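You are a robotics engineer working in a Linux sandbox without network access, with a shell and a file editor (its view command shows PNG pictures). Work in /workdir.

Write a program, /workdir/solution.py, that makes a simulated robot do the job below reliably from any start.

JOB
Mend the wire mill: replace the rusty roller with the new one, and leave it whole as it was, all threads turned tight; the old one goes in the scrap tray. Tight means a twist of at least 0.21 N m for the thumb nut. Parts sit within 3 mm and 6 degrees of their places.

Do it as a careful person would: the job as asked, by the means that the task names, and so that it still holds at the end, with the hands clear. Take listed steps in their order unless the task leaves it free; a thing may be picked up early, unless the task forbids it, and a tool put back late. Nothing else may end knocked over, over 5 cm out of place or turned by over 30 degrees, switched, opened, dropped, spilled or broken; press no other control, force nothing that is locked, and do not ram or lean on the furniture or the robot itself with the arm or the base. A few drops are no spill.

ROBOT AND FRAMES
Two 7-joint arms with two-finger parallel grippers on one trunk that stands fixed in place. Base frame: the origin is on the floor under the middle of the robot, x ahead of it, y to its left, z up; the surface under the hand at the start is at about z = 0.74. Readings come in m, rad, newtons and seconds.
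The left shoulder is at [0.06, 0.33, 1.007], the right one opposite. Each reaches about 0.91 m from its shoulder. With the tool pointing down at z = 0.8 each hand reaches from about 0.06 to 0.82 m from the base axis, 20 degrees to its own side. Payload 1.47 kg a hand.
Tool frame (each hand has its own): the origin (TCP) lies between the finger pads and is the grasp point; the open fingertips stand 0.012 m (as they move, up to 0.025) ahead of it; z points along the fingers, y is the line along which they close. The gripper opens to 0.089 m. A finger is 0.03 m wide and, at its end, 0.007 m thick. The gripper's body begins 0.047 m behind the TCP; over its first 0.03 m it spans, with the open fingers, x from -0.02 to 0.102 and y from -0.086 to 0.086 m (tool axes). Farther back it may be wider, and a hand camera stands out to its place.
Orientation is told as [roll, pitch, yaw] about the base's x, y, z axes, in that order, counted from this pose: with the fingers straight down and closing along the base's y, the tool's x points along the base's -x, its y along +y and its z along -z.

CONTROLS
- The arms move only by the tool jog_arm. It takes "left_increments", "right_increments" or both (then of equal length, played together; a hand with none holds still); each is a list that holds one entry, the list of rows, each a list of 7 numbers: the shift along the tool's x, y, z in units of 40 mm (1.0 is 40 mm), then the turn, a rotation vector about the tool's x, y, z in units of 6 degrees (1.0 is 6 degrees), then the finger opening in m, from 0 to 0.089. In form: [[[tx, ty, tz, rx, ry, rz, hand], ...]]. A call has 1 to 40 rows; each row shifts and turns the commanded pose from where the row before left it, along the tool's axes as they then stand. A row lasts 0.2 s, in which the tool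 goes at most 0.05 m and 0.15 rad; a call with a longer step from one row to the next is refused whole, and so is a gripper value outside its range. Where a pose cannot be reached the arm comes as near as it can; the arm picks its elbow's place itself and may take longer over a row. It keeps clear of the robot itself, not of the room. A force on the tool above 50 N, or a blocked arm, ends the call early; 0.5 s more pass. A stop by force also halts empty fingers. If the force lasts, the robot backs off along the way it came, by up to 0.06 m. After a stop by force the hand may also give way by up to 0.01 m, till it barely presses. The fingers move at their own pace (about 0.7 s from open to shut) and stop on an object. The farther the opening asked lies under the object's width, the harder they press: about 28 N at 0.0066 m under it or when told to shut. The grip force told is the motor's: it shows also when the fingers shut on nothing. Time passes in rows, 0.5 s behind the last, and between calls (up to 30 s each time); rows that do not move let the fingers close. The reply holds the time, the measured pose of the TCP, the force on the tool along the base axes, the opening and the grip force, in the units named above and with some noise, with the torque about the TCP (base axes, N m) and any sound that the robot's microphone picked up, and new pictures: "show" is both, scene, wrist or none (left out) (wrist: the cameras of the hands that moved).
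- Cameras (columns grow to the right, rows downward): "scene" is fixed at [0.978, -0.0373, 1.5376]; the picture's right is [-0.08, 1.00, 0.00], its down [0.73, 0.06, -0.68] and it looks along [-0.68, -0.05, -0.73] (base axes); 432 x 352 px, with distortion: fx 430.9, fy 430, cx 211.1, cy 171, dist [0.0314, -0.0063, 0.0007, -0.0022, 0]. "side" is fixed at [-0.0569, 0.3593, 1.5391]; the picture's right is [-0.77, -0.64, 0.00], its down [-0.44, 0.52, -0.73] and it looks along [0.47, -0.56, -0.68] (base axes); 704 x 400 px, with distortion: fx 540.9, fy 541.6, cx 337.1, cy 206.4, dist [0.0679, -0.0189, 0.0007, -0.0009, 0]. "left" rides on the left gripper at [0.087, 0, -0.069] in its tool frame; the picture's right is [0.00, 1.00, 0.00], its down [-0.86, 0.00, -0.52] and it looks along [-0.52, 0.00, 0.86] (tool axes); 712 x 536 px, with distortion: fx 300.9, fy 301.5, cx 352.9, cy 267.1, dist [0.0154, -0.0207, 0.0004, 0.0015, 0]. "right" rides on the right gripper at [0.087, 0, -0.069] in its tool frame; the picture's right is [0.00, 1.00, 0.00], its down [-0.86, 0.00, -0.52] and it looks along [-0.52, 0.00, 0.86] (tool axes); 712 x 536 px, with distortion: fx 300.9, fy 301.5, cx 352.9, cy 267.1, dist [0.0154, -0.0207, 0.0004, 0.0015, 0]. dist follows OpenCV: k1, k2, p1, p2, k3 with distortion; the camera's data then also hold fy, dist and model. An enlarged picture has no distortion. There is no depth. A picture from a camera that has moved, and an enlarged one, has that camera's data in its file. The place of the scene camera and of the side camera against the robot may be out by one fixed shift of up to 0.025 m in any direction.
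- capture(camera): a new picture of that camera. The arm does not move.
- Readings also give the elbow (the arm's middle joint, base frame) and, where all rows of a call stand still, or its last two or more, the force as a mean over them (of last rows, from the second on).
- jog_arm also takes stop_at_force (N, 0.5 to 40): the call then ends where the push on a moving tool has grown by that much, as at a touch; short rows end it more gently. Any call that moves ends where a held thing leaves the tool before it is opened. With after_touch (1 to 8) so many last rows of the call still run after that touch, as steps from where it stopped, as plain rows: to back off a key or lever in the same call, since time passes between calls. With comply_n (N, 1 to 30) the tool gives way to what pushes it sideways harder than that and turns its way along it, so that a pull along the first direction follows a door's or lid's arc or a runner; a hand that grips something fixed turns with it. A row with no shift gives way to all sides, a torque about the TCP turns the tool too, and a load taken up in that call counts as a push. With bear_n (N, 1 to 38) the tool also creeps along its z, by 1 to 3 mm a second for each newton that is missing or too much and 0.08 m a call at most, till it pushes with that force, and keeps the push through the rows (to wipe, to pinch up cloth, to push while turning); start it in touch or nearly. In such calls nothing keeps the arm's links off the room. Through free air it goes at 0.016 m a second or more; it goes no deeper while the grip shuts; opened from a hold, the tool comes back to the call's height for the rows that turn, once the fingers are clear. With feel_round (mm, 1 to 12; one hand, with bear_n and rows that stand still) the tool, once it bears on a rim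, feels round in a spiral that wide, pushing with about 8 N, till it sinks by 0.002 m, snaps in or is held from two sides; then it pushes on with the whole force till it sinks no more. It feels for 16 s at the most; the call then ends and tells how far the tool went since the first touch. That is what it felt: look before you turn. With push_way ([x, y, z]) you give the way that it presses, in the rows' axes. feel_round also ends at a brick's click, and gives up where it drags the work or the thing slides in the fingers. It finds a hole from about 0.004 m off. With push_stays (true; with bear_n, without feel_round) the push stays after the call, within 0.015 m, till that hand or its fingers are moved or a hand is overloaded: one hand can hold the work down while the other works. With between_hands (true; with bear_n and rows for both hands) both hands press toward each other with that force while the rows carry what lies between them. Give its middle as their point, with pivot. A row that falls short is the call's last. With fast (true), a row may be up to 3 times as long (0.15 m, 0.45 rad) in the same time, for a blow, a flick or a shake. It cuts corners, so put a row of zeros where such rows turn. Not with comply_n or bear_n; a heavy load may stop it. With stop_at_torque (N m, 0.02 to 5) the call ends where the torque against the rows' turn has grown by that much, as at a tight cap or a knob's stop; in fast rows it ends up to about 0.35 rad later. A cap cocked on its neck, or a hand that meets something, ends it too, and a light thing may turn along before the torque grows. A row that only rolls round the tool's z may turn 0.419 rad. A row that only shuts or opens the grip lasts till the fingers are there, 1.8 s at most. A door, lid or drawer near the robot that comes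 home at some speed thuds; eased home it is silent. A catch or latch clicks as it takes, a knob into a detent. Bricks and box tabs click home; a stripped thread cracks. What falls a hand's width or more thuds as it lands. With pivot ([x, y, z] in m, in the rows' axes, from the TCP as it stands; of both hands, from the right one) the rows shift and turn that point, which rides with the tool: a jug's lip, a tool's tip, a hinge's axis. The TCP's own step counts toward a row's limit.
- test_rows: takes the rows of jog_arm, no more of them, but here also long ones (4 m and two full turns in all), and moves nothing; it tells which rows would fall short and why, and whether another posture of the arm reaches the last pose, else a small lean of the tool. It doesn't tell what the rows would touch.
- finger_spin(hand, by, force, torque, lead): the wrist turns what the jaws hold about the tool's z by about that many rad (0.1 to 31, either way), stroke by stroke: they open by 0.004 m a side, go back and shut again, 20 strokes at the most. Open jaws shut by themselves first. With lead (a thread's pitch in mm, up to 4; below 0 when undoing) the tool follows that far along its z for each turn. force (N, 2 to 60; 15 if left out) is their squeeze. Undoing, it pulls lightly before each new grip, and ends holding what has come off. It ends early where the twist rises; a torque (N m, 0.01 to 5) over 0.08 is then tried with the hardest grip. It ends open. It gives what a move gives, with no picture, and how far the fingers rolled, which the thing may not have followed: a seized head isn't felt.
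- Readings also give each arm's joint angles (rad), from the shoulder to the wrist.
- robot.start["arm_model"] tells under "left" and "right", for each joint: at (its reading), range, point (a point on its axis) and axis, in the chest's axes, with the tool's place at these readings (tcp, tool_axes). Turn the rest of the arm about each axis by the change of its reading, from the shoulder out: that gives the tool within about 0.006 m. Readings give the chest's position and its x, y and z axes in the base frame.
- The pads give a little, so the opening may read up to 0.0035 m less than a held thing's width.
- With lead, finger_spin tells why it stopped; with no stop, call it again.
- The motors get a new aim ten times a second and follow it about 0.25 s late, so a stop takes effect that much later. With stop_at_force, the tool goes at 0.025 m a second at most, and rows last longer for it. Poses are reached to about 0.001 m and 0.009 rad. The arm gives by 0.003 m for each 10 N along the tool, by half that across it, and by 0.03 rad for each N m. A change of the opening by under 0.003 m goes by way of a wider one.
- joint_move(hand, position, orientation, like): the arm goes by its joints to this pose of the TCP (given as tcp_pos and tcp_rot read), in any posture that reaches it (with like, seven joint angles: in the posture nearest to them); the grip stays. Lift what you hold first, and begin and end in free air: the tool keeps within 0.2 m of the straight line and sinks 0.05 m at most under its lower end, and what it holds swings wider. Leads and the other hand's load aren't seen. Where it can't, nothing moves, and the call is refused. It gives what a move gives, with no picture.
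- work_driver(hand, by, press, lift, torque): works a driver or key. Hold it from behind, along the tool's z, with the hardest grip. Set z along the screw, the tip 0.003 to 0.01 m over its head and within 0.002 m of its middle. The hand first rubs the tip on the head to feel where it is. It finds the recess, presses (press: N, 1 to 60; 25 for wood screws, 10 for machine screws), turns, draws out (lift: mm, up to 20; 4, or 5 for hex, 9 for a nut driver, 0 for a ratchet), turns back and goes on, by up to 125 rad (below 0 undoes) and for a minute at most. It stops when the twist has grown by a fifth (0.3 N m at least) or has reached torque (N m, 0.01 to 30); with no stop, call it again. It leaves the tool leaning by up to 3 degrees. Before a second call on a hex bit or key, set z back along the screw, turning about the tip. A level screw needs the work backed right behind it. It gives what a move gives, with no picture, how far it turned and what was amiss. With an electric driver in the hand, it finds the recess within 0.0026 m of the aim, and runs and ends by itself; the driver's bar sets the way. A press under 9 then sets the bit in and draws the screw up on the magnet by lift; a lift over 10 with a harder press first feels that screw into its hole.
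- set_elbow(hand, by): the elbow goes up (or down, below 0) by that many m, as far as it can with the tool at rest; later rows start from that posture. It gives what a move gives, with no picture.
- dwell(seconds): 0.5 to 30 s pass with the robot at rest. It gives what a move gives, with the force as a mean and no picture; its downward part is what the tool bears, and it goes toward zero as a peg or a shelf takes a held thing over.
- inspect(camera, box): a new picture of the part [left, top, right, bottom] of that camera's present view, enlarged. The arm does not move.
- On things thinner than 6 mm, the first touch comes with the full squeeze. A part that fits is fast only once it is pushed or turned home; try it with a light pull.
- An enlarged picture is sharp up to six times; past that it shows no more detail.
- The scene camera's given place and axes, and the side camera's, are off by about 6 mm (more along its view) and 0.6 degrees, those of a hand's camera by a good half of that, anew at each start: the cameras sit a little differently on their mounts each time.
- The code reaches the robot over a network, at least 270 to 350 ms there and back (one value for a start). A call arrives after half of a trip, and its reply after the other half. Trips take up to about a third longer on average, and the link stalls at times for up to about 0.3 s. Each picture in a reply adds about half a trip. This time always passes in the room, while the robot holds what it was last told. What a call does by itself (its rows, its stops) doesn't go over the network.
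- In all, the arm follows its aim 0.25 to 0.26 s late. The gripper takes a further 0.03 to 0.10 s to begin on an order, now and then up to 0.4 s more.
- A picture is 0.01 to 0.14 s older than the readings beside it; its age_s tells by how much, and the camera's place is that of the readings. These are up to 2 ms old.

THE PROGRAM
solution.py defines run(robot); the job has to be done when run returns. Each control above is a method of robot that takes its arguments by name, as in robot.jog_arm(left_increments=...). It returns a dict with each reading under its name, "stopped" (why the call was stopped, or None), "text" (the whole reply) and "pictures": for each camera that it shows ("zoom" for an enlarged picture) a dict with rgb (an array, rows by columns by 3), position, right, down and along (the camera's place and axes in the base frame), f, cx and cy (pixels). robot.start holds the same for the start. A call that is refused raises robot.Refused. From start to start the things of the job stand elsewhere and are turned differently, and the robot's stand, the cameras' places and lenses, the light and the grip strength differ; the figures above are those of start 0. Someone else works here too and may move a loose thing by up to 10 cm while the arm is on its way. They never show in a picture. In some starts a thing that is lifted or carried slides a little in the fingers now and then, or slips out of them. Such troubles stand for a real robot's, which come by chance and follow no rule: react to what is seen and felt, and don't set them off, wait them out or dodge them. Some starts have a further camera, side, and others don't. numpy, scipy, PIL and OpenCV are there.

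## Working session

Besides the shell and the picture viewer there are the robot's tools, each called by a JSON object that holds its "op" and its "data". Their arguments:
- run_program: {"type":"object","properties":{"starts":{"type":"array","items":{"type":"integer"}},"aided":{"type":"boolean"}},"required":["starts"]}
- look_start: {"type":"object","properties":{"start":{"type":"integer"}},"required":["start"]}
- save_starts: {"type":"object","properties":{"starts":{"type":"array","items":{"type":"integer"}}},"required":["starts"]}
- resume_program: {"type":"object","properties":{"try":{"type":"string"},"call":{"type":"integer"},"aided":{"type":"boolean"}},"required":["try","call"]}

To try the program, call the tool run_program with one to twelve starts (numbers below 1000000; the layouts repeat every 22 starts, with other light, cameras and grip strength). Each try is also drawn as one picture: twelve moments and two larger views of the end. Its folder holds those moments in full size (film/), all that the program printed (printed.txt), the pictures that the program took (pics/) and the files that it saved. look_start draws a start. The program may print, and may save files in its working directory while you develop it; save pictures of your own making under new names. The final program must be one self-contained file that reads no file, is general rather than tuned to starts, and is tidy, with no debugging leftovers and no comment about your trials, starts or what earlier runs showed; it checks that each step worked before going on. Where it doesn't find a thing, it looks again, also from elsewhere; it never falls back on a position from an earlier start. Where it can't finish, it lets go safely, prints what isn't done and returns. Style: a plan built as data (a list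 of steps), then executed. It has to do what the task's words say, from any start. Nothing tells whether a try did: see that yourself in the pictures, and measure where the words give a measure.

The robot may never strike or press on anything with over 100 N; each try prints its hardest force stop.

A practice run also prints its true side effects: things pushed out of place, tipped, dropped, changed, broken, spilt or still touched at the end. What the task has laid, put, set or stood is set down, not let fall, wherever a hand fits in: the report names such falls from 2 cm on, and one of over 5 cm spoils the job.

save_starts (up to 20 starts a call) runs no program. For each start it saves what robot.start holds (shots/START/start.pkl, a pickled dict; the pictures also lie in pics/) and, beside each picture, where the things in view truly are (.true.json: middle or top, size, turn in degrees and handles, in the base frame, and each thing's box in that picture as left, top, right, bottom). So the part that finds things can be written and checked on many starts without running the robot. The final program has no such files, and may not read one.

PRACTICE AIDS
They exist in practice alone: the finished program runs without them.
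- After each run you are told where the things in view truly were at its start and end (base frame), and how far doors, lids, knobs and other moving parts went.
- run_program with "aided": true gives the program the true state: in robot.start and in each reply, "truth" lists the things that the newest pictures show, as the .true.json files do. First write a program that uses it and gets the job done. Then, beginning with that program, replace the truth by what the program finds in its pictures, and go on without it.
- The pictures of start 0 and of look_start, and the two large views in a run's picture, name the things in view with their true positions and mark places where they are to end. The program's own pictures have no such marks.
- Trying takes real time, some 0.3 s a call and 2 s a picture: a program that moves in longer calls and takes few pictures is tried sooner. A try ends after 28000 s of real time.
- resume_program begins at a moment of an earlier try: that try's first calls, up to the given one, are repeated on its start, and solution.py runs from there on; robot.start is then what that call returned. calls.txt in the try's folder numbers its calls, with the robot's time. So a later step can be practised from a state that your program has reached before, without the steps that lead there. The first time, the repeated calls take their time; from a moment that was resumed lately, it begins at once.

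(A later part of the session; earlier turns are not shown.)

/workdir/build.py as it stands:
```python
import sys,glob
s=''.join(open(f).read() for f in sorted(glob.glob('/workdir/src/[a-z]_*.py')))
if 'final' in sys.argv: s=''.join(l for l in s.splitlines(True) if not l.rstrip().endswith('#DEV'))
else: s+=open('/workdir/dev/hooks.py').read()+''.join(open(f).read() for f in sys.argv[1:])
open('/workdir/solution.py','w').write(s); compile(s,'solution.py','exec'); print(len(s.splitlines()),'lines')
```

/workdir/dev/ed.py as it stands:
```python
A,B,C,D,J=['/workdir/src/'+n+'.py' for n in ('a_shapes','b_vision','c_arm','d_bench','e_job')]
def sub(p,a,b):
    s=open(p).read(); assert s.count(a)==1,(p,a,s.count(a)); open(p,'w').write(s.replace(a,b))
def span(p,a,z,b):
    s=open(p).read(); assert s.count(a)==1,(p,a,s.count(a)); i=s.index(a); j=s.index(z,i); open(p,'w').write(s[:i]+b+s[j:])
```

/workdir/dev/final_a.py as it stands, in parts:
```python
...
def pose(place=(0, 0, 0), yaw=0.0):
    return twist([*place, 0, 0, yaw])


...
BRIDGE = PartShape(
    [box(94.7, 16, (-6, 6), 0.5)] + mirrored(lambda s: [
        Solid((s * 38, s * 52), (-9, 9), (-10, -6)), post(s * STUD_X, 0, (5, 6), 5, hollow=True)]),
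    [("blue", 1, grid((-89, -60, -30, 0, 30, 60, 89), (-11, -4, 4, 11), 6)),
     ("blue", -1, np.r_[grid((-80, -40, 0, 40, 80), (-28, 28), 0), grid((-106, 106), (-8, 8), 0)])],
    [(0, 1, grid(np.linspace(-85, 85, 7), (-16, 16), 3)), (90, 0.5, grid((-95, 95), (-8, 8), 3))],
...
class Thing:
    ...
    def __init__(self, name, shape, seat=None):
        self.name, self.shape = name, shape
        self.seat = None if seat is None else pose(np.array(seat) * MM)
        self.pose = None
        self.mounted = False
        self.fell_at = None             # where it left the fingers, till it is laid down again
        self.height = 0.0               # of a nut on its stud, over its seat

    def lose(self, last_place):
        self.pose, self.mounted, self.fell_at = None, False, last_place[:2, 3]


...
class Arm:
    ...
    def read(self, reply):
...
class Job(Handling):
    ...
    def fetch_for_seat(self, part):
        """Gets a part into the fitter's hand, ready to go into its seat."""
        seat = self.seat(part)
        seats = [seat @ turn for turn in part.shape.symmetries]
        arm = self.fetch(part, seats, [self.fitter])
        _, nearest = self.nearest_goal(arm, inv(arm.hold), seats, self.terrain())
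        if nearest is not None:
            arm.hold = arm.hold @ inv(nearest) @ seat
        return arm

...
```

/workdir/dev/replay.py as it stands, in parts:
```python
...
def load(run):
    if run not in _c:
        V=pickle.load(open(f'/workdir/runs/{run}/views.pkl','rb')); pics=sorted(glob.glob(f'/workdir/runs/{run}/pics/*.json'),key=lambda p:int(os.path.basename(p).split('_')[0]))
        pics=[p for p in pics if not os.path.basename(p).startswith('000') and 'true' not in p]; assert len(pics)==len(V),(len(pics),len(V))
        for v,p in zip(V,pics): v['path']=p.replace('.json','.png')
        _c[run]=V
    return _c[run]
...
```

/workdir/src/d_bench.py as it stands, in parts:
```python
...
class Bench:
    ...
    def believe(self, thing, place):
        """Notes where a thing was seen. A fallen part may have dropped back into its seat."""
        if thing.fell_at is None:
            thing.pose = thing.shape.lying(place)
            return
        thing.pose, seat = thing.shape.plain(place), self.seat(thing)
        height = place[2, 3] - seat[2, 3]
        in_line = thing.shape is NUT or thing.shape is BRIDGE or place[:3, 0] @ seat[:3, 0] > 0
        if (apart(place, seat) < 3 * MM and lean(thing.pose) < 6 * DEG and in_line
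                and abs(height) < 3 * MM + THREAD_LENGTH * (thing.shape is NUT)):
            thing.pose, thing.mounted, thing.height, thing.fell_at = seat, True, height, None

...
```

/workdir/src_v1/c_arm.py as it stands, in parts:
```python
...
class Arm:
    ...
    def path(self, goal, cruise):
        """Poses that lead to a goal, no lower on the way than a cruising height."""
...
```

{"op": "run_program", "data": {"starts": [100,101,102,103,104,105,106,107,108,109,110,111], "aided": false}}

```text
start 100: the program ran to its end; ended at 807 s after 400 calls; force stops 0; side effects: none; picture: runs/029_start100/film.png
truly, at the start (base frame, m): new roller middle [0.361, 0.176, 0.755], turned 54.0 degrees; grooved roller middle [0.47, 0.025, 0.846], turned -90.0 degrees; mill bridge middle [0.47, 0.03, 0.869], turned -90.0 degrees; thumb nut middle [0.47, 0.109, 0.885], turned -90.0 degrees; thumb nut middle [0.47, -0.049, 0.885], turned -90.0 degrees; rusty roller middle [0.47, 0.025, 0.815], turned -90.0 degrees; scrap top [0.335, -0.195, 0.744], turned -90.0 degrees; scrap tray middle [0.335, -0.195, 0.752], turned -90.0 degrees
truly, at the end (base frame, m): new roller middle [0.47, 0.024, 0.815], turned -90.0 degrees; grooved roller middle [0.47, 0.024, 0.845], turned -90.0 degrees; mill bridge middle [0.47, 0.03, 0.868], turned -90.0 degrees; thumb nut middle [0.47, 0.109, 0.885], turned -8.0 degrees; thumb nut middle [0.47, -0.049, 0.885], turned 94.0 degrees; rusty roller middle [0.333, -0.202, 0.759], turned -90.0 degrees; scrap top [0.335, -0.195, 0.744], turned -90.0 degrees; scrap tray middle [0.335, -0.195, 0.752], turned -90.0 degrees
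The other nut bears 0.39 N m.
The crank-side nut bears 0.44 N m.
The mill is mended.

start 101: the program ran to its end; ended at 784 s after 360 calls; force stops 0; side effects: none; picture: runs/029_start101/film.png
truly, at the start (base frame, m): new roller middle [0.55, 0.203, 0.755], turned -68.0 degrees; grooved roller middle [0.62, -0.025, 0.846], turned -90.0 degrees; mill bridge middle [0.62, -0.02, 0.869], turned -90.0 degrees; thumb nut middle [0.62, 0.059, 0.885], turned -90.0 degrees; thumb nut middle [0.62, -0.099, 0.885], turned -90.0 degrees; rusty roller middle [0.62, -0.025, 0.815], turned -90.0 degrees; scrap top [0.485, -0.245, 0.744], turned -90.0 degrees; scrap tray middle [0.485, -0.245, 0.752], turned -90.0 degrees
truly, at the end (base frame, m): new roller middle [0.62, -0.025, 0.815], turned -90.0 degrees; grooved roller middle [0.62, -0.024, 0.845], turned -90.0 degrees; mill bridge middle [0.62, -0.021, 0.868], turned -90.0 degrees; thumb nut middle [0.62, 0.059, 0.885], turned -7.0 degrees; thumb nut middle [0.62, -0.099, 0.885], turned 15.0 degrees; rusty roller middle [0.486, -0.249, 0.759], turned -90.0 degrees; scrap top [0.485, -0.245, 0.744], turned -90.0 degrees; scrap tray middle [0.485, -0.245, 0.752], turned -90.0 degrees
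The other nut bears 0.39 N m.
The crank-side nut bears 0.47 N m.
The mill is mended.

start 102: the program ran to its end; ended at 968 s after 464 calls; force stops 0; side effects: none; picture: runs/029_start102/film.png
truly, at the start (base frame, m): new roller middle [0.432, 0.216, 0.755], turned 180.0 degrees; grooved roller middle [0.668, 0.138, 0.846], turned -45.0 degrees; mill bridge middle [0.665, 0.141, 0.869], turned -45.0 degrees; thumb nut middle [0.609, 0.197, 0.885], turned -45.0 degrees; thumb nut middle [0.721, 0.086, 0.885], turned -45.0 degrees; rusty roller middle [0.668, 0.138, 0.815], turned -45.0 degrees; scrap top [0.728, -0.113, 0.744], turned -45.0 degrees
truly, at the end (base frame, m): new roller middle [0.669, 0.138, 0.815], turned -45.0 degrees; grooved roller middle [0.669, 0.138, 0.845], turned -45.0 degrees; mill bridge middle [0.665, 0.141, 0.868], turned -45.0 degrees; thumb nut middle [0.609, 0.197, 0.885], turned 40.0 degrees; thumb nut middle [0.721, 0.086, 0.885], turned 130.0 degrees; rusty roller middle [0.725, -0.11, 0.759], turned 135.0 degrees; scrap top [0.728, -0.113, 0.744], turned -45.0 degrees
Could not lift off the bridge: the bridge slipped out of the left hand.
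The other nut bears 0.33 N m.
The crank-side nut bears 0.41 N m.
The mill is mended.

start 103: the program ran to its end; ended at 1125 s after 465 calls; force stops 0; side effects: none; picture: runs/029_start103/film.png
truly, at the start (base frame, m): new roller middle [0.576, 0.072, 0.755], turned -23.0 degrees; grooved roller middle [0.668, 0.138, 0.846], turned -45.0 degrees; mill bridge middle [0.665, 0.141, 0.869], turned -45.0 degrees; thumb nut middle [0.609, 0.197, 0.885], turned -45.0 degrees; thumb nut middle [0.721, 0.086, 0.885], turned -45.0 degrees; rusty roller middle [0.668, 0.138, 0.815], turned -45.0 degrees; scrap top [0.728, -0.113, 0.744], turned -45.0 degrees
truly, at the end (base frame, m): new roller middle [0.667, 0.139, 0.815], turned -45.0 degrees; grooved roller middle [0.668, 0.138, 0.845], turned -45.0 degrees; mill bridge middle [0.664, 0.142, 0.868], turned -46.0 degrees; thumb nut middle [0.609, 0.197, 0.885], turned 66.0 degrees; thumb nut middle [0.721, 0.086, 0.885], turned 105.0 degrees; rusty roller middle [0.726, -0.11, 0.759], turned 135.0 degrees; scrap top [0.728, -0.113, 0.744], turned -45.0 degrees
Could not take out the grooved roller: the grooved roller slipped out of the left hand.
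Could not lay the rusty roller in the scrap tray: the fingers met something on their way to the rusty roller.
The other nut bears 0.36 N m.
Could not tighten the crank-side nut: the left arm fell short of its aim.
The crank-side nut bears 0.41 N m.
The mill is mended.

start 104: the program ran to its end; ended at 834 s after 392 calls; force stops 0; side effects: none; picture: runs/029_start104/film.png
truly, at the start (base frame, m): new roller middle [0.547, 0.244, 0.755], turned 167.0 degrees; grooved roller middle [0.62, -0.025, 0.846], turned -90.0 degrees; mill bridge middle [0.62, -0.02, 0.869], turned -90.0 degrees; thumb nut middle [0.62, 0.059, 0.885], turned -90.0 degrees; thumb nut middle [0.62, -0.099, 0.885], turned -90.0 degrees; rusty roller middle [0.62, -0.025, 0.815], turned -90.0 degrees; scrap top [0.485, -0.245, 0.744], turned -90.0 degrees; scrap tray middle [0.485, -0.245, 0.752], turned -90.0 degrees
truly, at the end (base frame, m): new roller middle [0.62, -0.024, 0.815], turned -90.0 degrees; grooved roller middle [0.62, -0.026, 0.845], turned -90.0 degrees; mill bridge middle [0.62, -0.021, 0.868], turned -90.0 degrees; thumb nut middle [0.62, 0.059, 0.885], turned 13.0 degrees; thumb nut middle [0.62, -0.099, 0.885], turned 35.0 degrees; rusty roller middle [0.486, -0.249, 0.759], turned -90.0 degrees; scrap top [0.485, -0.245, 0.744], turned -90.0 degrees; scrap tray middle [0.485, -0.245, 0.752], turned -90.0 degrees
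The other nut bears 0.34 N m.
The crank-side nut bears 0.34 N m.
The mill is mended.

start 105: the program ran to its end; ended at 816 s after 383 calls; force stops 0; side effects: none; picture: runs/029_start105/film.png
truly, at the start (base frame, m): new roller middle [0.534, 0.061, 0.755], turned 93.0 degrees; grooved roller middle [0.668, -0.074, 0.846], turned -45.0 degrees; mill bridge middle [0.665, -0.071, 0.869], turned -45.0 degrees; thumb nut middle [0.609, -0.015, 0.885], turned -45.0 degrees; thumb nut middle [0.721, -0.126, 0.885], turned -45.0 degrees; rusty roller middle [0.668, -0.074, 0.815], turned -45.0 degrees; scrap top [0.728, -0.325, 0.744], turned -45.0 degrees
truly, at the end (base frame, m): new roller middle [0.668, -0.073, 0.815], turned -45.0 degrees; grooved roller middle [0.668, -0.074, 0.845], turned -45.0 degrees; mill bridge middle [0.665, -0.071, 0.868], turned -45.0 degrees; thumb nut middle [0.609, -0.015, 0.885], turned 102.0 degrees; thumb nut middle [0.721, -0.126, 0.885], turned 101.0 degrees; rusty roller middle [0.733, -0.327, 0.759], turned -44.0 degrees; scrap top [0.728, -0.325, 0.744], turned -45.0 degrees
The other nut bears 0.33 N m.
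The crank-side nut bears 0.37 N m.
The mill is mended.

start 106: the program ran to its end; ended at 1033 s after 541 calls; force stops 0; side effects: none; picture: runs/029_start106/film.png
truly, at the start (base frame, m): new roller middle [0.441, 0.124, 0.755], turned 24.0 degrees; grooved roller middle [0.668, 0.138, 0.846], turned -45.0 degrees; mill bridge middle [0.665, 0.141, 0.869], turned -45.0 degrees; thumb nut middle [0.609, 0.197, 0.885], turned -45.0 degrees; thumb nut middle [0.721, 0.086, 0.885], turned -45.0 degrees; rusty roller middle [0.668, 0.138, 0.815], turned -45.0 degrees; scrap top [0.728, -0.113, 0.744], turned -45.0 degrees
truly, at the end (base frame, m): new roller middle [0.669, 0.138, 0.815], turned -45.0 degrees; grooved roller middle [0.669, 0.138, 0.845], turned -45.0 degrees; mill bridge middle [0.665, 0.141, 0.868], turned -45.0 degrees; thumb nut middle [0.609, 0.197, 0.885], turned 86.0 degrees; thumb nut middle [0.721, 0.086, 0.885], turned 20.0 degrees; rusty roller middle [0.733, -0.116, 0.759], turned -45.0 degrees; scrap top [0.728, -0.113, 0.744], turned -45.0 degrees
Could not screw on the crank-side nut: the fingers missed the crank-side nut.
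The other nut bears 0.48 N m.
The crank-side nut bears 0.41 N m.
The mill is mended.

start 107: the program ran to its end; ended at 822 s after 402 calls; force stops 0; side effects: none; picture: runs/029_start107/film.png
truly, at the start (base frame, m): new roller middle [0.322, 0.163, 0.755], turned -56.0 degrees; grooved roller middle [0.47, -0.075, 0.846], turned -90.0 degrees; mill bridge middle [0.47, -0.07, 0.869], turned -90.0 degrees; thumb nut middle [0.47, 0.009, 0.885], turned -90.0 degrees; thumb nut middle [0.47, -0.149, 0.885], turned -90.0 degrees; rusty roller middle [0.47, -0.075, 0.815], turned -90.0 degrees; scrap top [0.358, -0.139, 0.744], turned 95.0 degrees; scrap tray middle [0.358, -0.139, 0.752], turned 95.0 degrees
truly, at the end (base frame, m): new roller middle [0.47, -0.076, 0.815], turned -90.0 degrees; grooved roller middle [0.47, -0.075, 0.845], turned -90.0 degrees; mill bridge middle [0.471, -0.07, 0.868], turned -90.0 degrees; thumb nut middle [0.47, 0.009, 0.885], turned 110.0 degrees; thumb nut middle [0.47, -0.149, 0.885], turned 145.0 degrees; rusty roller middle [0.358, -0.143, 0.759], turned -85.0 degrees; scrap top [0.358, -0.139, 0.744], turned 95.0 degrees
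The other nut bears 0.36 N m.
The crank-side nut bears 0.39 N m.
The mill is mended.

start 108: the program ran to its end; ended at 746 s after 337 calls; force stops 0; side effects: none; picture: runs/029_start108/film.png
truly, at the start (base frame, m): new roller middle [0.45, -0.228, 0.755], turned 89.0 degrees; grooved roller middle [0.52, -0.425, 0.846], turned -90.0 degrees; mill bridge middle [0.52, -0.42, 0.869], turned -90.0 degrees; thumb nut middle [0.52, -0.341, 0.885], turned -90.0 degrees; thumb nut middle [0.52, -0.499, 0.885], turned -90.0 degrees; rusty roller middle [0.52, -0.425, 0.815], turned -90.0 degrees; scrap top [0.385, -0.645, 0.744], turned -90.0 degrees; scrap tray middle [0.385, -0.645, 0.752], turned -90.0 degrees; wire mill leaflet middle [0.702, -0.405, 0.873], turned -85.0 degrees
truly, at the end (base frame, m): new roller middle [0.52, -0.425, 0.815], turned -90.0 degrees; grooved roller middle [0.52, -0.426, 0.845], turned -90.0 degrees; mill bridge middle [0.52, -0.421, 0.868], turned 90.0 degrees; thumb nut middle [0.52, -0.341, 0.885], turned 177.0 degrees; thumb nut middle [0.52, -0.499, 0.885], turned 107.0 degrees; rusty roller middle [0.384, -0.652, 0.759], turned -90.0 degrees; scrap top [0.385, -0.645, 0.744], turned -90.0 degrees; scrap tray middle [0.385, -0.645, 0.752], turned -90.0 degrees
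The other nut bears 0.38 N m.
The crank-side nut bears 0.35 N m.
The mill is mended.

start 109: the program ran to its end; ended at 915 s after 426 calls; force stops 0; side effects: none; picture: runs/029_start109/film.png
truly, at the start (base frame, m): new roller middle [0.411, 0.094, 0.755], turned 106.0 degrees; grooved roller middle [0.632, 0.103, 0.846], turned -45.0 degrees; mill bridge middle [0.629, 0.106, 0.869], turned -45.0 degrees; thumb nut middle [0.573, 0.162, 0.885], turned -45.0 degrees; thumb nut middle [0.685, 0.05, 0.885], turned -45.0 degrees; rusty roller middle [0.632, 0.103, 0.815], turned -45.0 degrees; scrap top [0.693, -0.148, 0.744], turned -45.0 degrees
truly, at the end (base frame, m): new roller middle [0.633, 0.103, 0.815], turned -45.0 degrees; grooved roller middle [0.633, 0.103, 0.845], turned -45.0 degrees; mill bridge middle [0.63, 0.106, 0.868], turned -45.0 degrees; thumb nut middle [0.573, 0.162, 0.885], turned 2.0 degrees; thumb nut middle [0.685, 0.05, 0.885], turned 107.0 degrees; rusty roller middle [0.691, -0.145, 0.759], turned 135.0 degrees; scrap top [0.693, -0.148, 0.744], turned -45.0 degrees
Could not put back the grooved roller: the fingers missed the grooved roller.
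The other nut bears 0.34 N m.
The crank-side nut bears 0.34 N m.
The mill is mended.

start 110: the program ran to its end; ended at 805 s after 410 calls; force stops 0; side effects: none; picture: runs/029_start110/film.png
truly, at the start (base frame, m): new roller middle [0.517, 0.158, 0.755], turned -16.0 degrees; grooved roller middle [0.47, -0.075, 0.846], turned -90.0 degrees; mill bridge middle [0.47, -0.07, 0.869], turned -90.0 degrees; thumb nut middle [0.47, 0.009, 0.885], turned -90.0 degrees; thumb nut middle [0.47, -0.149, 0.885], turned -90.0 degrees; rusty roller middle [0.47, -0.075, 0.815], turned -90.0 degrees; scrap top [0.341, -0.032, 0.744], turned -92.0 degrees; scrap tray middle [0.341, -0.032, 0.752], turned -92.0 degrees; wire mill leaflet middle [0.698, -0.12, 0.873], turned -71.0 degrees
truly, at the end (base frame, m): new roller middle [0.47, -0.076, 0.815], turned -90.0 degrees; grooved roller middle [0.47, -0.075, 0.845], turned -90.0 degrees; mill bridge middle [0.47, -0.071, 0.868], turned 90.0 degrees; thumb nut middle [0.47, 0.009, 0.885], turned 53.0 degrees; thumb nut middle [0.47, -0.149, 0.885], turned 157.0 degrees; rusty roller middle [0.342, -0.036, 0.759], turned -92.0 degrees; scrap top [0.341, -0.032, 0.744], turned -92.0 degrees
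The other nut bears 0.46 N m.
The crank-side nut bears 0.35 N m.
The mill is mended.

start 111: the program ran to its end; ended at 809 s after 390 calls; force stops 0; side effects: none; picture: runs/029_start111/film.png
truly, at the start (base frame, m): new roller middle [0.525, 0.259, 0.755], turned -5.0 degrees; grooved roller middle [0.633, 0.103, 0.846], turned -45.0 degrees; mill bridge middle [0.629, 0.106, 0.869], turned -45.0 degrees; thumb nut middle [0.573, 0.162, 0.885], turned -45.0 degrees; thumb nut middle [0.685, 0.05, 0.885], turned -45.0 degrees; rusty roller middle [0.633, 0.103, 0.815], turned -45.0 degrees; scrap top [0.693, -0.148, 0.744], turned -45.0 degrees
truly, at the end (base frame, m): new roller middle [0.633, 0.103, 0.815], turned -45.0 degrees; grooved roller middle [0.632, 0.103, 0.845], turned -45.0 degrees; mill bridge middle [0.63, 0.107, 0.868], turned -45.0 degrees; thumb nut middle [0.573, 0.162, 0.885], turned 81.0 degrees; thumb nut middle [0.685, 0.05, 0.885], turned -7.0 degrees; rusty roller middle [0.698, -0.152, 0.759], turned -45.0 degrees; scrap top [0.693, -0.148, 0.744], turned -45.0 degrees
The other nut bears 0.33 N m.
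The crank-side nut bears 0.35 N m.
The mill is mended.
```

View /workdir/runs/029_start108/film.png

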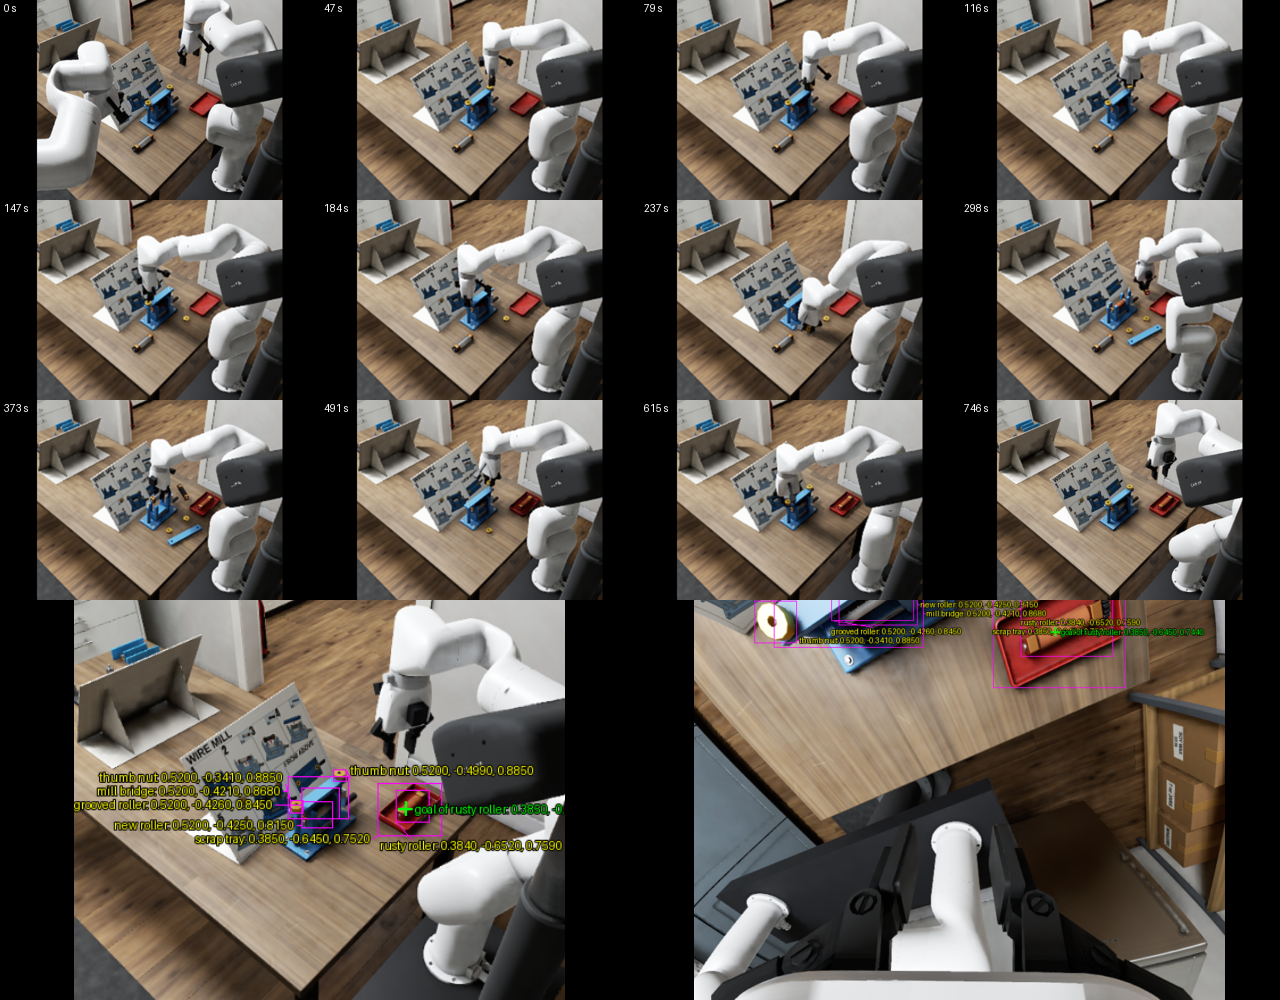

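```bash
cd /workdir && ls runs/029_start108 runs/029_start108/film; python3 - <<'E'
import json,glob
f=sorted(glob.glob('/workdir/shots/0/pics/*.true.json'))
print(f)
for t in json.load(open(f[-1])) if isinstance(json.load(open(f[-1])),list) else json.load(open(f[-1])).items(): print(str(t)[:330])
E
```

```text
runs/029_start108:
calls.txt
film
film.png
pics
printed.txt
solution.py

runs/029_start108/film:
00_0s.png
01_47s.png
02_79s.png
03_116s.png
04_147s.png
05_184s.png
06_237s.png
07_298s.png
08_373s.png
09_491s.png
10_615s.png
11_746s.png
['/workdir/shots/0/pics/000_left.true.json', '/workdir/shots/0/pics/000_right.true.json', '/workdir/shots/0/pics/000_scene.true.json', '/workdir/shots/0/pics/000_side.true.json']
('time_s', 0.0)
('things', [{'name': 'new roller', 'centre': [0.517, 0.158, 0.755], 'size': [0.121, 0.03, 0.03], 'yaw': -16.0, 'tilt': 0, 'foot_top_z': [0.74, 0.77], 'box': [129, 302, 166, 367]}, {'name': 'grooved roller', 'centre': [0.47, -0.075, 0.846], 'size': [0.121, 0.03, 0.03], 'yaw': -90.0, 'tilt': 0, 'foot_top_z': [0.83, 0.861], 'box': 
```

```bash
cd /workdir && ls runs/029_start108/pics | grep png | tr '\n' ' ' | cut -c1-900; python3 - <<'E'
import glob,os
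from PIL import Image
ps=sorted(p for p in glob.glob('/workdir/runs/029_start108/pics/*.png') if not os.path.basename(p).startswith('000'))
W=Image.new('RGB',(8*200,6*150))
for i,p in enumerate(ps[:48]): W.paste(Image.open(p).resize((200,150)),(i%8*200,i//8*150))
W.save('/workdir/v/a.png'); print(len(ps))
E
```

```text
000_left.png 000_right.png 000_scene.png 000_side.png 006_right.png 008_right.png 011_right.png 013_right.png 059_right.png 067_right.png 111_right.png 118_right.png 122_right.png 130_right.png 136_right.png 140_right.png 149_right.png 154_right.png 158_right.png 168_right.png 174_right.png 178_right.png 188_right.png 202_right.png 205_right.png 211_right.png 222_right.png 225_right.png 230_right.png 232_right.png 244_right.png 247_right.png 255_right.png 294_right.png 298_right.png 303_right.png 340_right.png 363_right.png 381_right.png 
35
```

View /workdir/v/a.png

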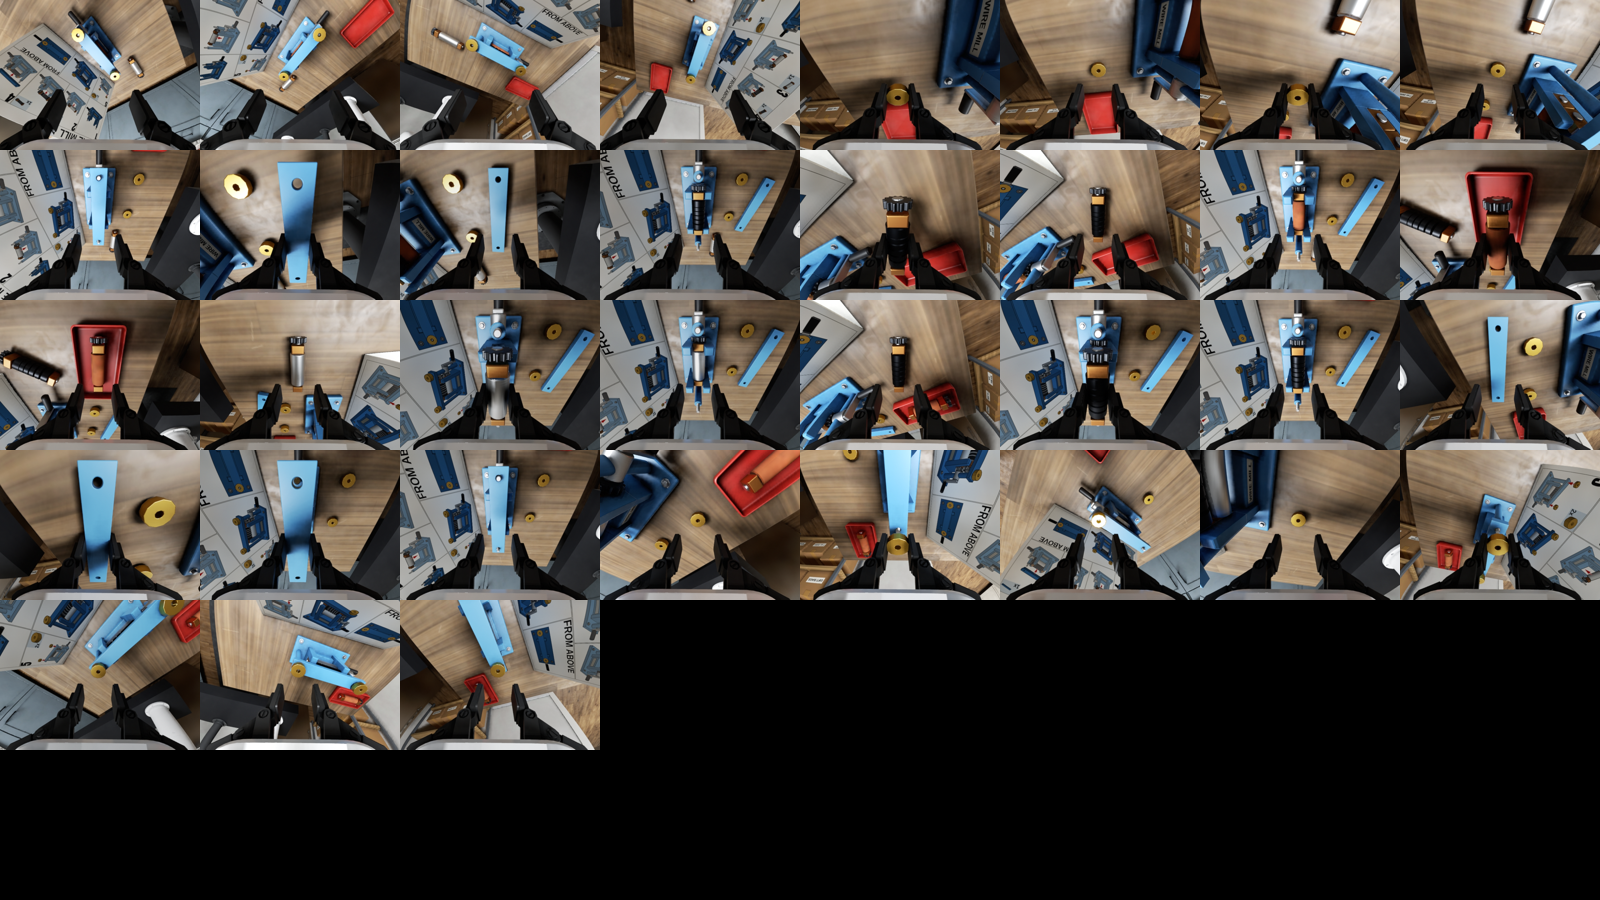

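```bash
cd /workdir && head -5 runs/029_start103/calls.txt | cut -c1-300; wc -l runs/029_start103/calls.txt; cat runs/029_start103/printed.txt; ls runs/029_start103/pics | grep png | tr '\n' ' '
```

```text
1 3.7 s joint_move
2 7.5 s joint_move
3 15.9 s jog_arm
4 16.2 s capture
5 19.9 s jog_arm
465 runs/029_start103/calls.txt
Could not take out the grooved roller: the grooved roller slipped out of the left hand.
Could not lay the rusty roller in the scrap tray: the fingers met something on their way to the rusty roller.
The other nut bears 0.36 N m.
Could not tighten the crank-side nut: the left arm fell short of its aim.
The crank-side nut bears 0.41 N m.
The mill is mended.
000_left.png 000_right.png 000_scene.png 000_side.png 006_left.png 008_left.png 011_left.png 013_left.png 070_left.png 077_left.png 124_left.png 130_left.png 134_left.png 144_left.png 150_left.png 154_left.png 169_left.png 173_left.png 183_left.png 187_left.png 189_left.png 192_left.png 194_left.png 203_left.png 205_left.png 211_left.png 215_left.png 223_left.png 229_left.png 233_right.png 241_right.png 244_right.png 254_right.png 261_right.png 266_left.png 273_left.png 282_left.png 285_left.png 292_left.png 294_left.png 301_left.png 305_left.png 311_left.png 320_left.png 323_left.png 329_left.png 331_left.png 343_left.png 346_left.png 356_left.png 409_left.png 412_left.png 419_left.png 463_left.png 487_left.png 513_left.png 
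```

View /workdir/runs/029_start103/film.png

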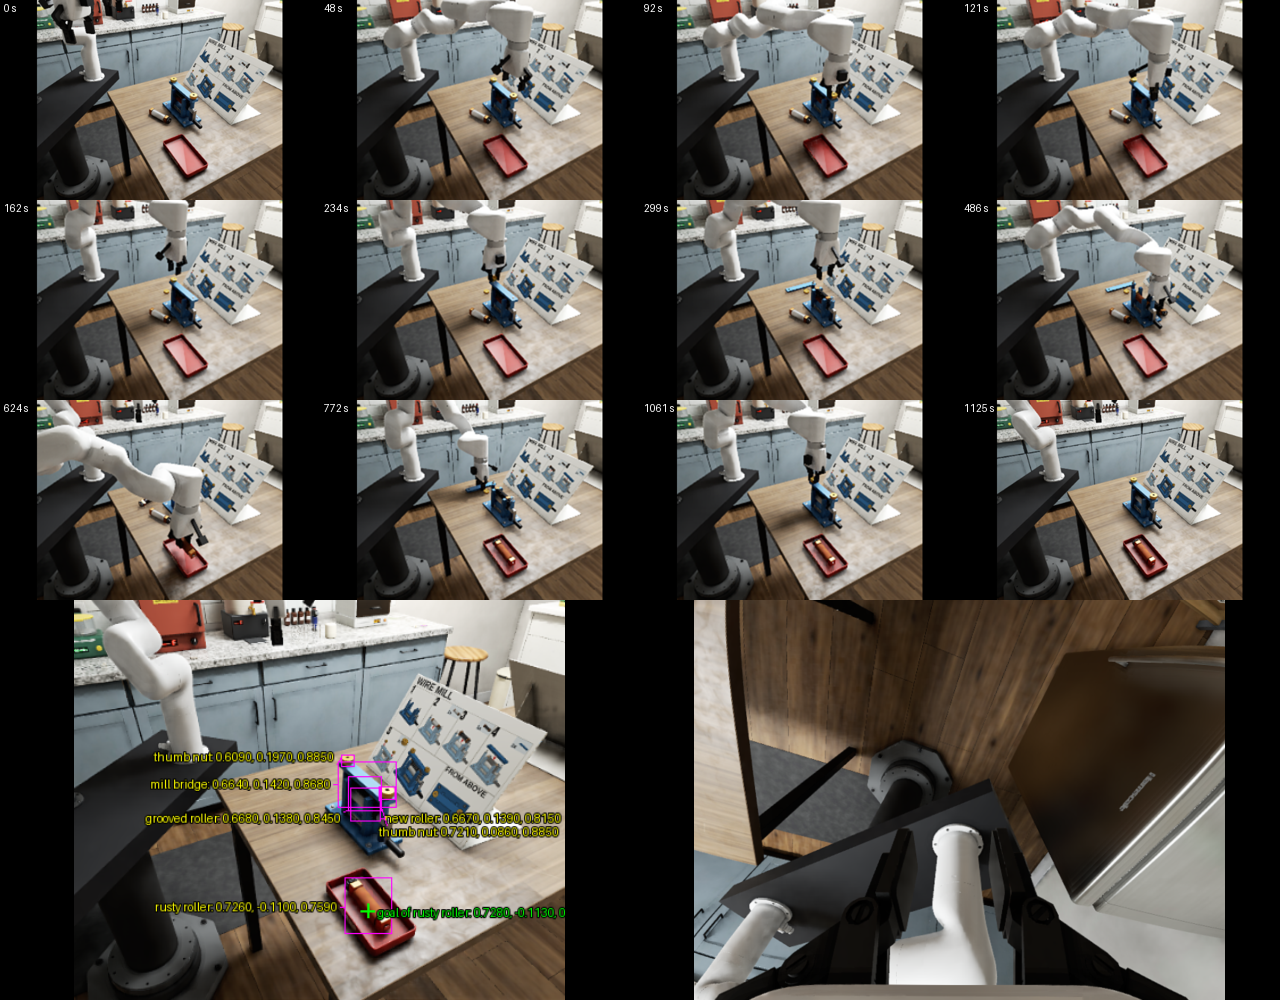

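```bash
cd /workdir && cat > /tmp/e.py <<'E'
exec(open('/workdir/dev/ed.py').read())
sub(A,'''        self.pose = None
        self.mounted = False
        self.fell_at''','''        self.pose = None
        self.former = np.eye(4)         # its last pose, while its pose is not known
        self.mounted = False
        self.fell_at''')
sub(A,'''        self.pose, self.mounted, self.fell_at = None, False, last_place[:2, 3]
''','''        self.pose, self.mounted = None, False
        self.former, self.fell_at = last_place, last_place[:2, 3]
''')
sub(D,'''        """Notes where a thing was seen. A fallen part may have dropped back into its seat."""
        if thing.fell_at is None:
''','''        """Notes where a thing was seen. A fallen part may have dropped back into its seat.

        The ends of the bridge look alike, so it is taken to have turned the shorter way.
        """
        before = thing.former if thing.pose is None else thing.pose
        if thing.shape is BRIDGE and place[:3, 0] @ before[:3, 0] < 0:
            place = place @ pose(yaw=np.pi)
        if thing.fell_at is None:
''')
sub(J,'''        """Gets a part into the fitter's hand, ready to go into its seat."""
        seat = self.seat(part)
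        seats = [seat @ turn for turn in part.shape.symmetries]
''','''        """Gets a part into the fitter's hand, ready to go into its seat the way round it was."""
        seat = self.seat(part)
        seats = [seat] if part.shape is BRIDGE else [seat @ turn for turn in part.shape.symmetries]
''')
E
python3 /tmp/e.py && python3 build.py && cat dev/phys.py | head -150
```

```text
2233 lines
"""my own physics bench: drops parts on their way and lets the handling code get them back (perception is truth plus noise)"""
import sys; ARGS=sys.argv[1:]
exec(open('/workdir/dev/fake.py').read().split("if __name__")[0])
import mujoco, traceback
SNAP='/tmp/snaps.pkl'
def collect():
    global F,Job
    out=[]
    for n in eval(ARGS[1]):
        F=Fake(n); J=Job; Job=lambda r:F.job; jog=F.jog_arm; step=[0]
        def spy(**k):
            h='left' if 'left_increments' in k else 'right'; rows=k[h+'_increments'][0]; a=[a for a in F.job.arms if a.side==h][0]
            if h in F.held and a.load and len(k)==1:
                T=F.tool[h]
                for r in rows:
                    N=T@twist(np.array(r[:6])*np.repeat([.04,6*DEG],3))
                    if norm(N[:3,3]-T[:3,3])>.004: out.append(dict(n=n,step=step[0],side=h,T=T,N=N,held=F.held[h],true=dict(F.true),mounted=[p.name for p in F.job.mounted()],fitter=F.job.fitter.side,known={k:t.pose for k,t in F.job.things.items()}))
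                    T=N
            return jog(**k)
        F.jog_arm=spy; F.job.survey()
        for i,(what,f,a) in enumerate(PLAN[1:],1): step[0]=i; f(F.job,*a)
        Job=J; print(n,len(out),'sim %.0f'%F.t,'picks',F.picks,'gap',F.gap,'cpu %.0f'%time.process_time(),flush=True)
    pickle.dump(out,open(SNAP+ARGS[2],'wb'))
def quat(T): return np.roll(Rotation.from_matrix(T[:3,:3]).as_quat(),1)
def S(v): return ' '.join('%.6f'%x for x in v)
def geoms(solids,T=np.eye(4),extra=''):
    o=''
    for s in solids:
        if s.hollow: continue
        if s.axis is None: o+=f'<geom type="box" size="{S(s.half)}" pos="{S(apply(T,s.centre))}" quat="{S(quat(T))}" {extra}/>'
        else: o+=f'<geom type="cylinder" size="{s.half[1]} {s.half[s.axis]}" pos="{S(apply(T,s.centre))}" quat="{S(quat(T@tilt(pitch=np.pi/2*(s.axis==0))))}" {extra}/>'
    return o
class Capped(Exception): pass
class Phys(Fake):
    def __init__(s,snap,seed):
        Fake.__init__(s,snap['n']); s.rng=rng=np.random.default_rng(seed); job=s.job; s.true=dict(snap['true']); M=s.M; h=snap['side']; name,H=snap['held']; s.name=name
        job.fitter=[a for a in job.arms if a.side==snap['fitter']][0]; job.roughness=lambda p:np.zeros(len(p))
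        for k,t in job.things.items(): t.pose=snap['known'][k]; t.mounted=k in snap['mounted']
        job.leaflet.pose=s.true['leaflet']@pose((*rng.normal(0,LEAFERR,2),0),rng.normal(0,LEAFERR*2))
        for a in job.arms: s.tool[a.side]=snap['T'] if a.side==h else a.rest(); s.wind[a.side]=a.polar(s.tool[a.side])[3]; s.w[a.side]=.03 if a.side==h else .041; a.opening=SHUT if a.side==h else .041
        for a in job.arms: a.read(s.reply())
        arm=job.busy=[a for a in job.arms if a.side==h][0]; arm.load,arm.hold=job.things[name],H
        s.true[name]=snap['T']@H; s.free=[p.name for p in job.parts if not p.mounted]
        L=s.true['leaflet']; sheet=L@pose((0,-.0945,0))@tilt(np.pi/2-LEAFLET_LEAN)
        w=geoms([box(350,290,(-30,0))],M@pose((0,.02,0)),'name="table"')+geoms([box(600,100,(-30,0))],M@pose((0,.36,-.0001)))+geoms([Solid((-215,215),(0,305),(-2,0))],sheet,'name="leaflet"')+geoms(TRAY.solids,s.true['scrap tray'])
        stud=[x for x in MILL.solids if x.half[0]<.004]
        w+=geoms([x for x in MILL.solids if x not in stud],M)+geoms(stud,M,'contype="2" conaffinity="2"')
        for p in job.parts:
            if p.mounted: w+=geoms(p.shape.solids,s.true[p.name]); continue
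            P=s.true[p.name]; bits='' if 'roller' not in p.name else 'contype="3" conaffinity="3"'
            w+=f'<body name="{p.name}" pos="{S(P[:3,3])}" quat="{S(quat(P))}"><freejoint/>{geoms(p.shape.solids,extra=bits+" density=%s"%(chr(34)+"8000"+chr(34)))}</body>'
        T=snap['T']; fing=''
        for sg in (-1,1):
            so=[Solid((-15,15),(0,sg*7),(9.6,24.6)),Solid((-15,15),(0,sg*12),(-10,9.6)),Solid((-15,15),(sg*2,sg*26),(-25,-10)),Solid((-15,15),(sg*10,sg*40),(-60,-25))]
            fing+=f'<body name="f{sg}" gravcomp="1"><joint name="j{sg}" type="slide" axis="0 {sg} 0" range="0 .0445" armature="1" damping="120"/>'+geoms(so,extra='contype="4" conaffinity="3" friction="1.1 .006 .0001" condim="4" mass=".02"')+'</body>'
        body=geoms([box(34,48,(-230,-47)),Solid((20,110),(-18,18),(-130,-58)),post(0,0,(-300,-205),100)],extra='contype="4" conaffinity="3" mass=".3"')
        xml=f'''<mujoco><option timestep=".002" integrator="implicitfast" cone="elliptic" impratio="10"/><default><geom friction=".45 .002 .00005" condim="6" solref=".005 1" solimp=".98 .995 .001"/></default>
        <worldbody>{w}<body name="aim" mocap="true" pos="{S(T[:3,3])}" quat="{S(quat(T))}"/><body name="hand" gravcomp="1" pos="{S(T[:3,3])}" quat="{S(quat(T))}"><freejoint/><inertial pos="0 0 0" mass="3" diaginertia=".03 .03 .03"/>{body}{fing}</body></worldbody>
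        <equality><weld body1="aim" body2="hand" solref="-700 -45" solimp=".5 .5 .001" torquescale="1.5"/><joint joint1="j-1" joint2="j1" solref=".004 1" solimp=".99 .99 .001"/></equality>
        <actuator><position joint="j1" kp="17000" forcerange="-56 56"/></actuator></mujoco>'''
        s.m=mujoco.MjModel.from_xml_string(xml); s.d=d=mujoco.MjData(s.m); s.hand=h; s.aim=T; s.knock=0; s.hard=0; s.drops=0
        s.mine={s.m.body(b).id for b in ('hand','f-1','f1')}; s.hb=s.m.body('hand').id
        for j in ('j-1','j1'): d.joint(j).qpos=.0165
        d.ctrl[0]=.0165+rng.uniform(0,.003); v=(snap['N'][:3,3]-T[:3,3])/.2; a=s.m.body(name).dofadr[0]; d.qvel[a:a+3]=v; d.qvel[a+3:a+6]=rng.normal(0,1,3); a=s.m.body('hand').dofadr[0]; d.qvel[a:a+3]=v
        s.go(snap['N'],.2); s.go(raised(snap['N'],.003),1); d.ctrl[0]=.01; s.go(s.aim,3)
        if PLACE:
            L=job.things[name].shape.resting(M@pose((rng.uniform(-.2,-.15),rng.uniform(-.12,0),0),rng.uniform(0,7))@eval(PLACE[1]),.7402); a=s.m.jnt_qposadr[s.m.body(name).jntadr[0]]; d.qpos[a:a+7]=np.r_[L[:3,3],quat(L)]; d.qvel[:]=0; s.go(s.aim,1)
        s.sync(); s.landed=s.true[name]; s.t=0; s.knock=s.hard=0
        for a in job.arms: a.read(s.reply())
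    def body(s,n):
        b=s.d.body(n); T=np.eye(4); T[:3,:3]=b.xmat.reshape(3,3); T[:3,3]=b.xpos; return T
    def sync(s):
        for n in s.free: s.true[n]=s.body(n)
        h=s.hand; a=[a for a in s.job.arms if a.side==h][0]; s.tool[h]=s.body('hand'); s.w[h]=float(2*s.d.joint('j1').qpos[0]); s.wind[h]+=wrap(a.polar(s.tool[h])[3]-s.wind[h])
    def force(s): return -s.d.efc_force[:3].copy()
    def go(s,T,dur,stop=None):
        q0,q1=quat(s.aim),quat(T); q1=q1*np.sign(q0@q1+1e-12); p0=s.aim[:3,3].copy(); n=max(int(dur/.01),1)
        for i in range(1,n+1):
            s.d.mocap_pos[0]=p0+(T[:3,3]-p0)*i/n; q=q0+(q1-q0)*i/n; s.d.mocap_quat[0]=q/norm(q)
            if s.want is not None: s.d.ctrl[0]+=np.clip(s.want-s.d.ctrl[0],-.0005,.0005)
            mujoco.mj_step(s.m,s.d,5); s.t+=.01
            if stop and i%2==0:
                why=stop(s.force())
                if why: s.aim=s.body('aim'); return why
        s.aim=T
    def switch(s,h):
        if h==s.hand: return
        s.hand=h; T=s.aim=s.tool[h]; a=s.m.jnt_qposadr[s.m.body('hand').jntadr[0]]; s.d.qpos[a:a+7]=np.r_[T[:3,3],quat(T)]; s.d.mocap_pos[0]=T[:3,3]; s.d.mocap_quat[0]=quat(T)
        for j in ('j-1','j1'): s.d.joint(j).qpos=s.w[h]/2
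        s.want=s.d.ctrl[0]=s.w[h]/2; mujoco.mj_forward(s.m,s.d)
    def capture(s,camera):
        s.pics+=1; return Fake.capture(s,camera)
    pics=0; want=None
    def jog_arm(s,left_increments=None,right_increments=None,stop_at_force=None,stop_at_torque=None,bear_n=None,push_way=None):
        h='left' if left_increments else 'right'; rows=(left_increments or right_increments)[0]; a=[a for a in s.job.arms if a.side==h][0]; s.switch(h)
        if s.t>900: raise Capped()
        f0=s.force(); why=None; avg=[f0]
        def stop(f):
            avg[0]=.6*avg[0]+.4*f; f=avg[0]; s.hard=max(s.hard,norm(f)) if not bear_n else s.hard
            if norm(f)>50: return 'force'
            if stop_at_force and norm(f-f0)>stop_at_force and way@(f-f0)*SIGN>.5*stop_at_force: return 'asked'
        for r in rows:
            d=np.array(r[:6])*np.repeat([.04,6*DEG],3); assert norm(d[:3])<=.05 and norm(d[3:])<=(.419 if not d[[0,1,3,4]].any() else .15),d
            T=s.aim@twist(d); way=T[:3,3]-s.aim[:3,3]; way/=norm(way)+1e-9
            if a.headway(T)<-.002: note('OUT OF REACH'); break
            dur=max(.2,norm(d[:3])/.025 if stop_at_force else 0)
            s.want=r[6]/2
            if abs(s.d.ctrl[0]-r[6]/2)>1e-4 and not d.any(): dur=.7
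            if bear_n:
                for _ in range(3): s.go(raised(s.aim,-np.clip((bear_n+SIGN*s.force()[2])*6e-5,-.001,.001)),.04)
                T=s.aim@twist(d)
            why=s.go(T,dur,stop); s.sync()
            if why: break
        if why=='force':
            c6=np.zeros(6); L=[]
            for k,c in enumerate(s.d.contact):
                mujoco.mj_contactForce(s.m,s.d,k,c6)
                if c6[0]>12: L.append((*[s.m.body(s.m.geom_bodyid[g]).name+':'+(s.m.geom(g).name or str(g)) for g in c.geom],round(c6[0]),(apply(inv(s.M),c.pos)*1e3).round().tolist()))
            note('FORCE',s.force().round(),'rows',len(rows),'stop',stop_at_force,bear_n,'row',(d/np.repeat([MM,DEG],3)).round(1),L[:4],sys._getframe(2).f_code.co_name,sys._getframe(3).f_code.co_name,sys._getframe(4).f_code.co_name)
            s.aim=s.body('hand')
        s.go(s.aim,.4); s.sync(); s.t+=.45
        return s.reply(why)
PLACE=os.environ.get('PLACE','').split(':') if 'PLACE' in os.environ else None
SIGN=1; LEAFERR=.002
def noisy(thing,k=1):
    T=F.true[thing.name]; return T if thing.shape in (MILL,TRAY) else T@twist(F.rng.normal(0,1,6)*np.repeat([.0005,.6*DEG],3)*k)
def p_sight(self,thing,view,guess,leeway):
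    T=noisy(thing,.4)
    T=min((T@x for x in (thing.shape.symmetries if thing.shape is not NUT else [pose(yaw=a*DEG) for a in range(0,360,3)])),key=lambda T:distance(guess,T)); e=np.abs(untwist(inv(guess)@T))
    return Sighting(.9,T) if (e<1.2*leeway+spread(2,2,2,3,3,3)).all() else Sighting(.1,guess)
def p_polish(self,thing,view,guess):
    T=noisy(thing,1+(thing.fell_at is not None))
    if norm(T[:3,3]-guess[:3,3])>.014 or T[2,3]<.7: return UNSEEN
    if thing.fell_at is None and min(lean(T@x) for x in thing.shape.symmetries)>8*DEG: return UNSEEN
    still=thing.shape.lying(T)
    return Sighting(.9,still if distance(still,T)<.004 else T)
def p_search(self,thing,views,centre,radius):
    T=F.true[thing.name]
    return p_polish(self,thing,None,T) if views and norm(T[:2,3]-centre)<radius*1.2 else UNSEEN
class Done(Exception): pass
def test(i,snaps,verbose=False):
    global F,note
    rng=np.random.default_rng(i); snap=snaps[rng.integers(len(snaps))]; log=[]
    def note(*a):
        log.append(a[0] if a else '')
        if verbose and not str(a[0]).startswith(('    jog','settle','view','travel')): print('%6.1f'%F.t,*a,'  T',describe(inv(F.M)@F.true[F.name]).replace('0.','.'))
    F=Phys(snap,i); job=F.job; part=job.things[F.name]; t0=time.process_time(); land=inv(F.M)@F.landed
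    where='(%4.0f %4.0f %3.0f) lean %3.0f'%(*land[:3,3]*1e3,min(lean(land@x) for x in part.shape.symmetries)/DEG)
    def finish():
        if part.mounted: return
```

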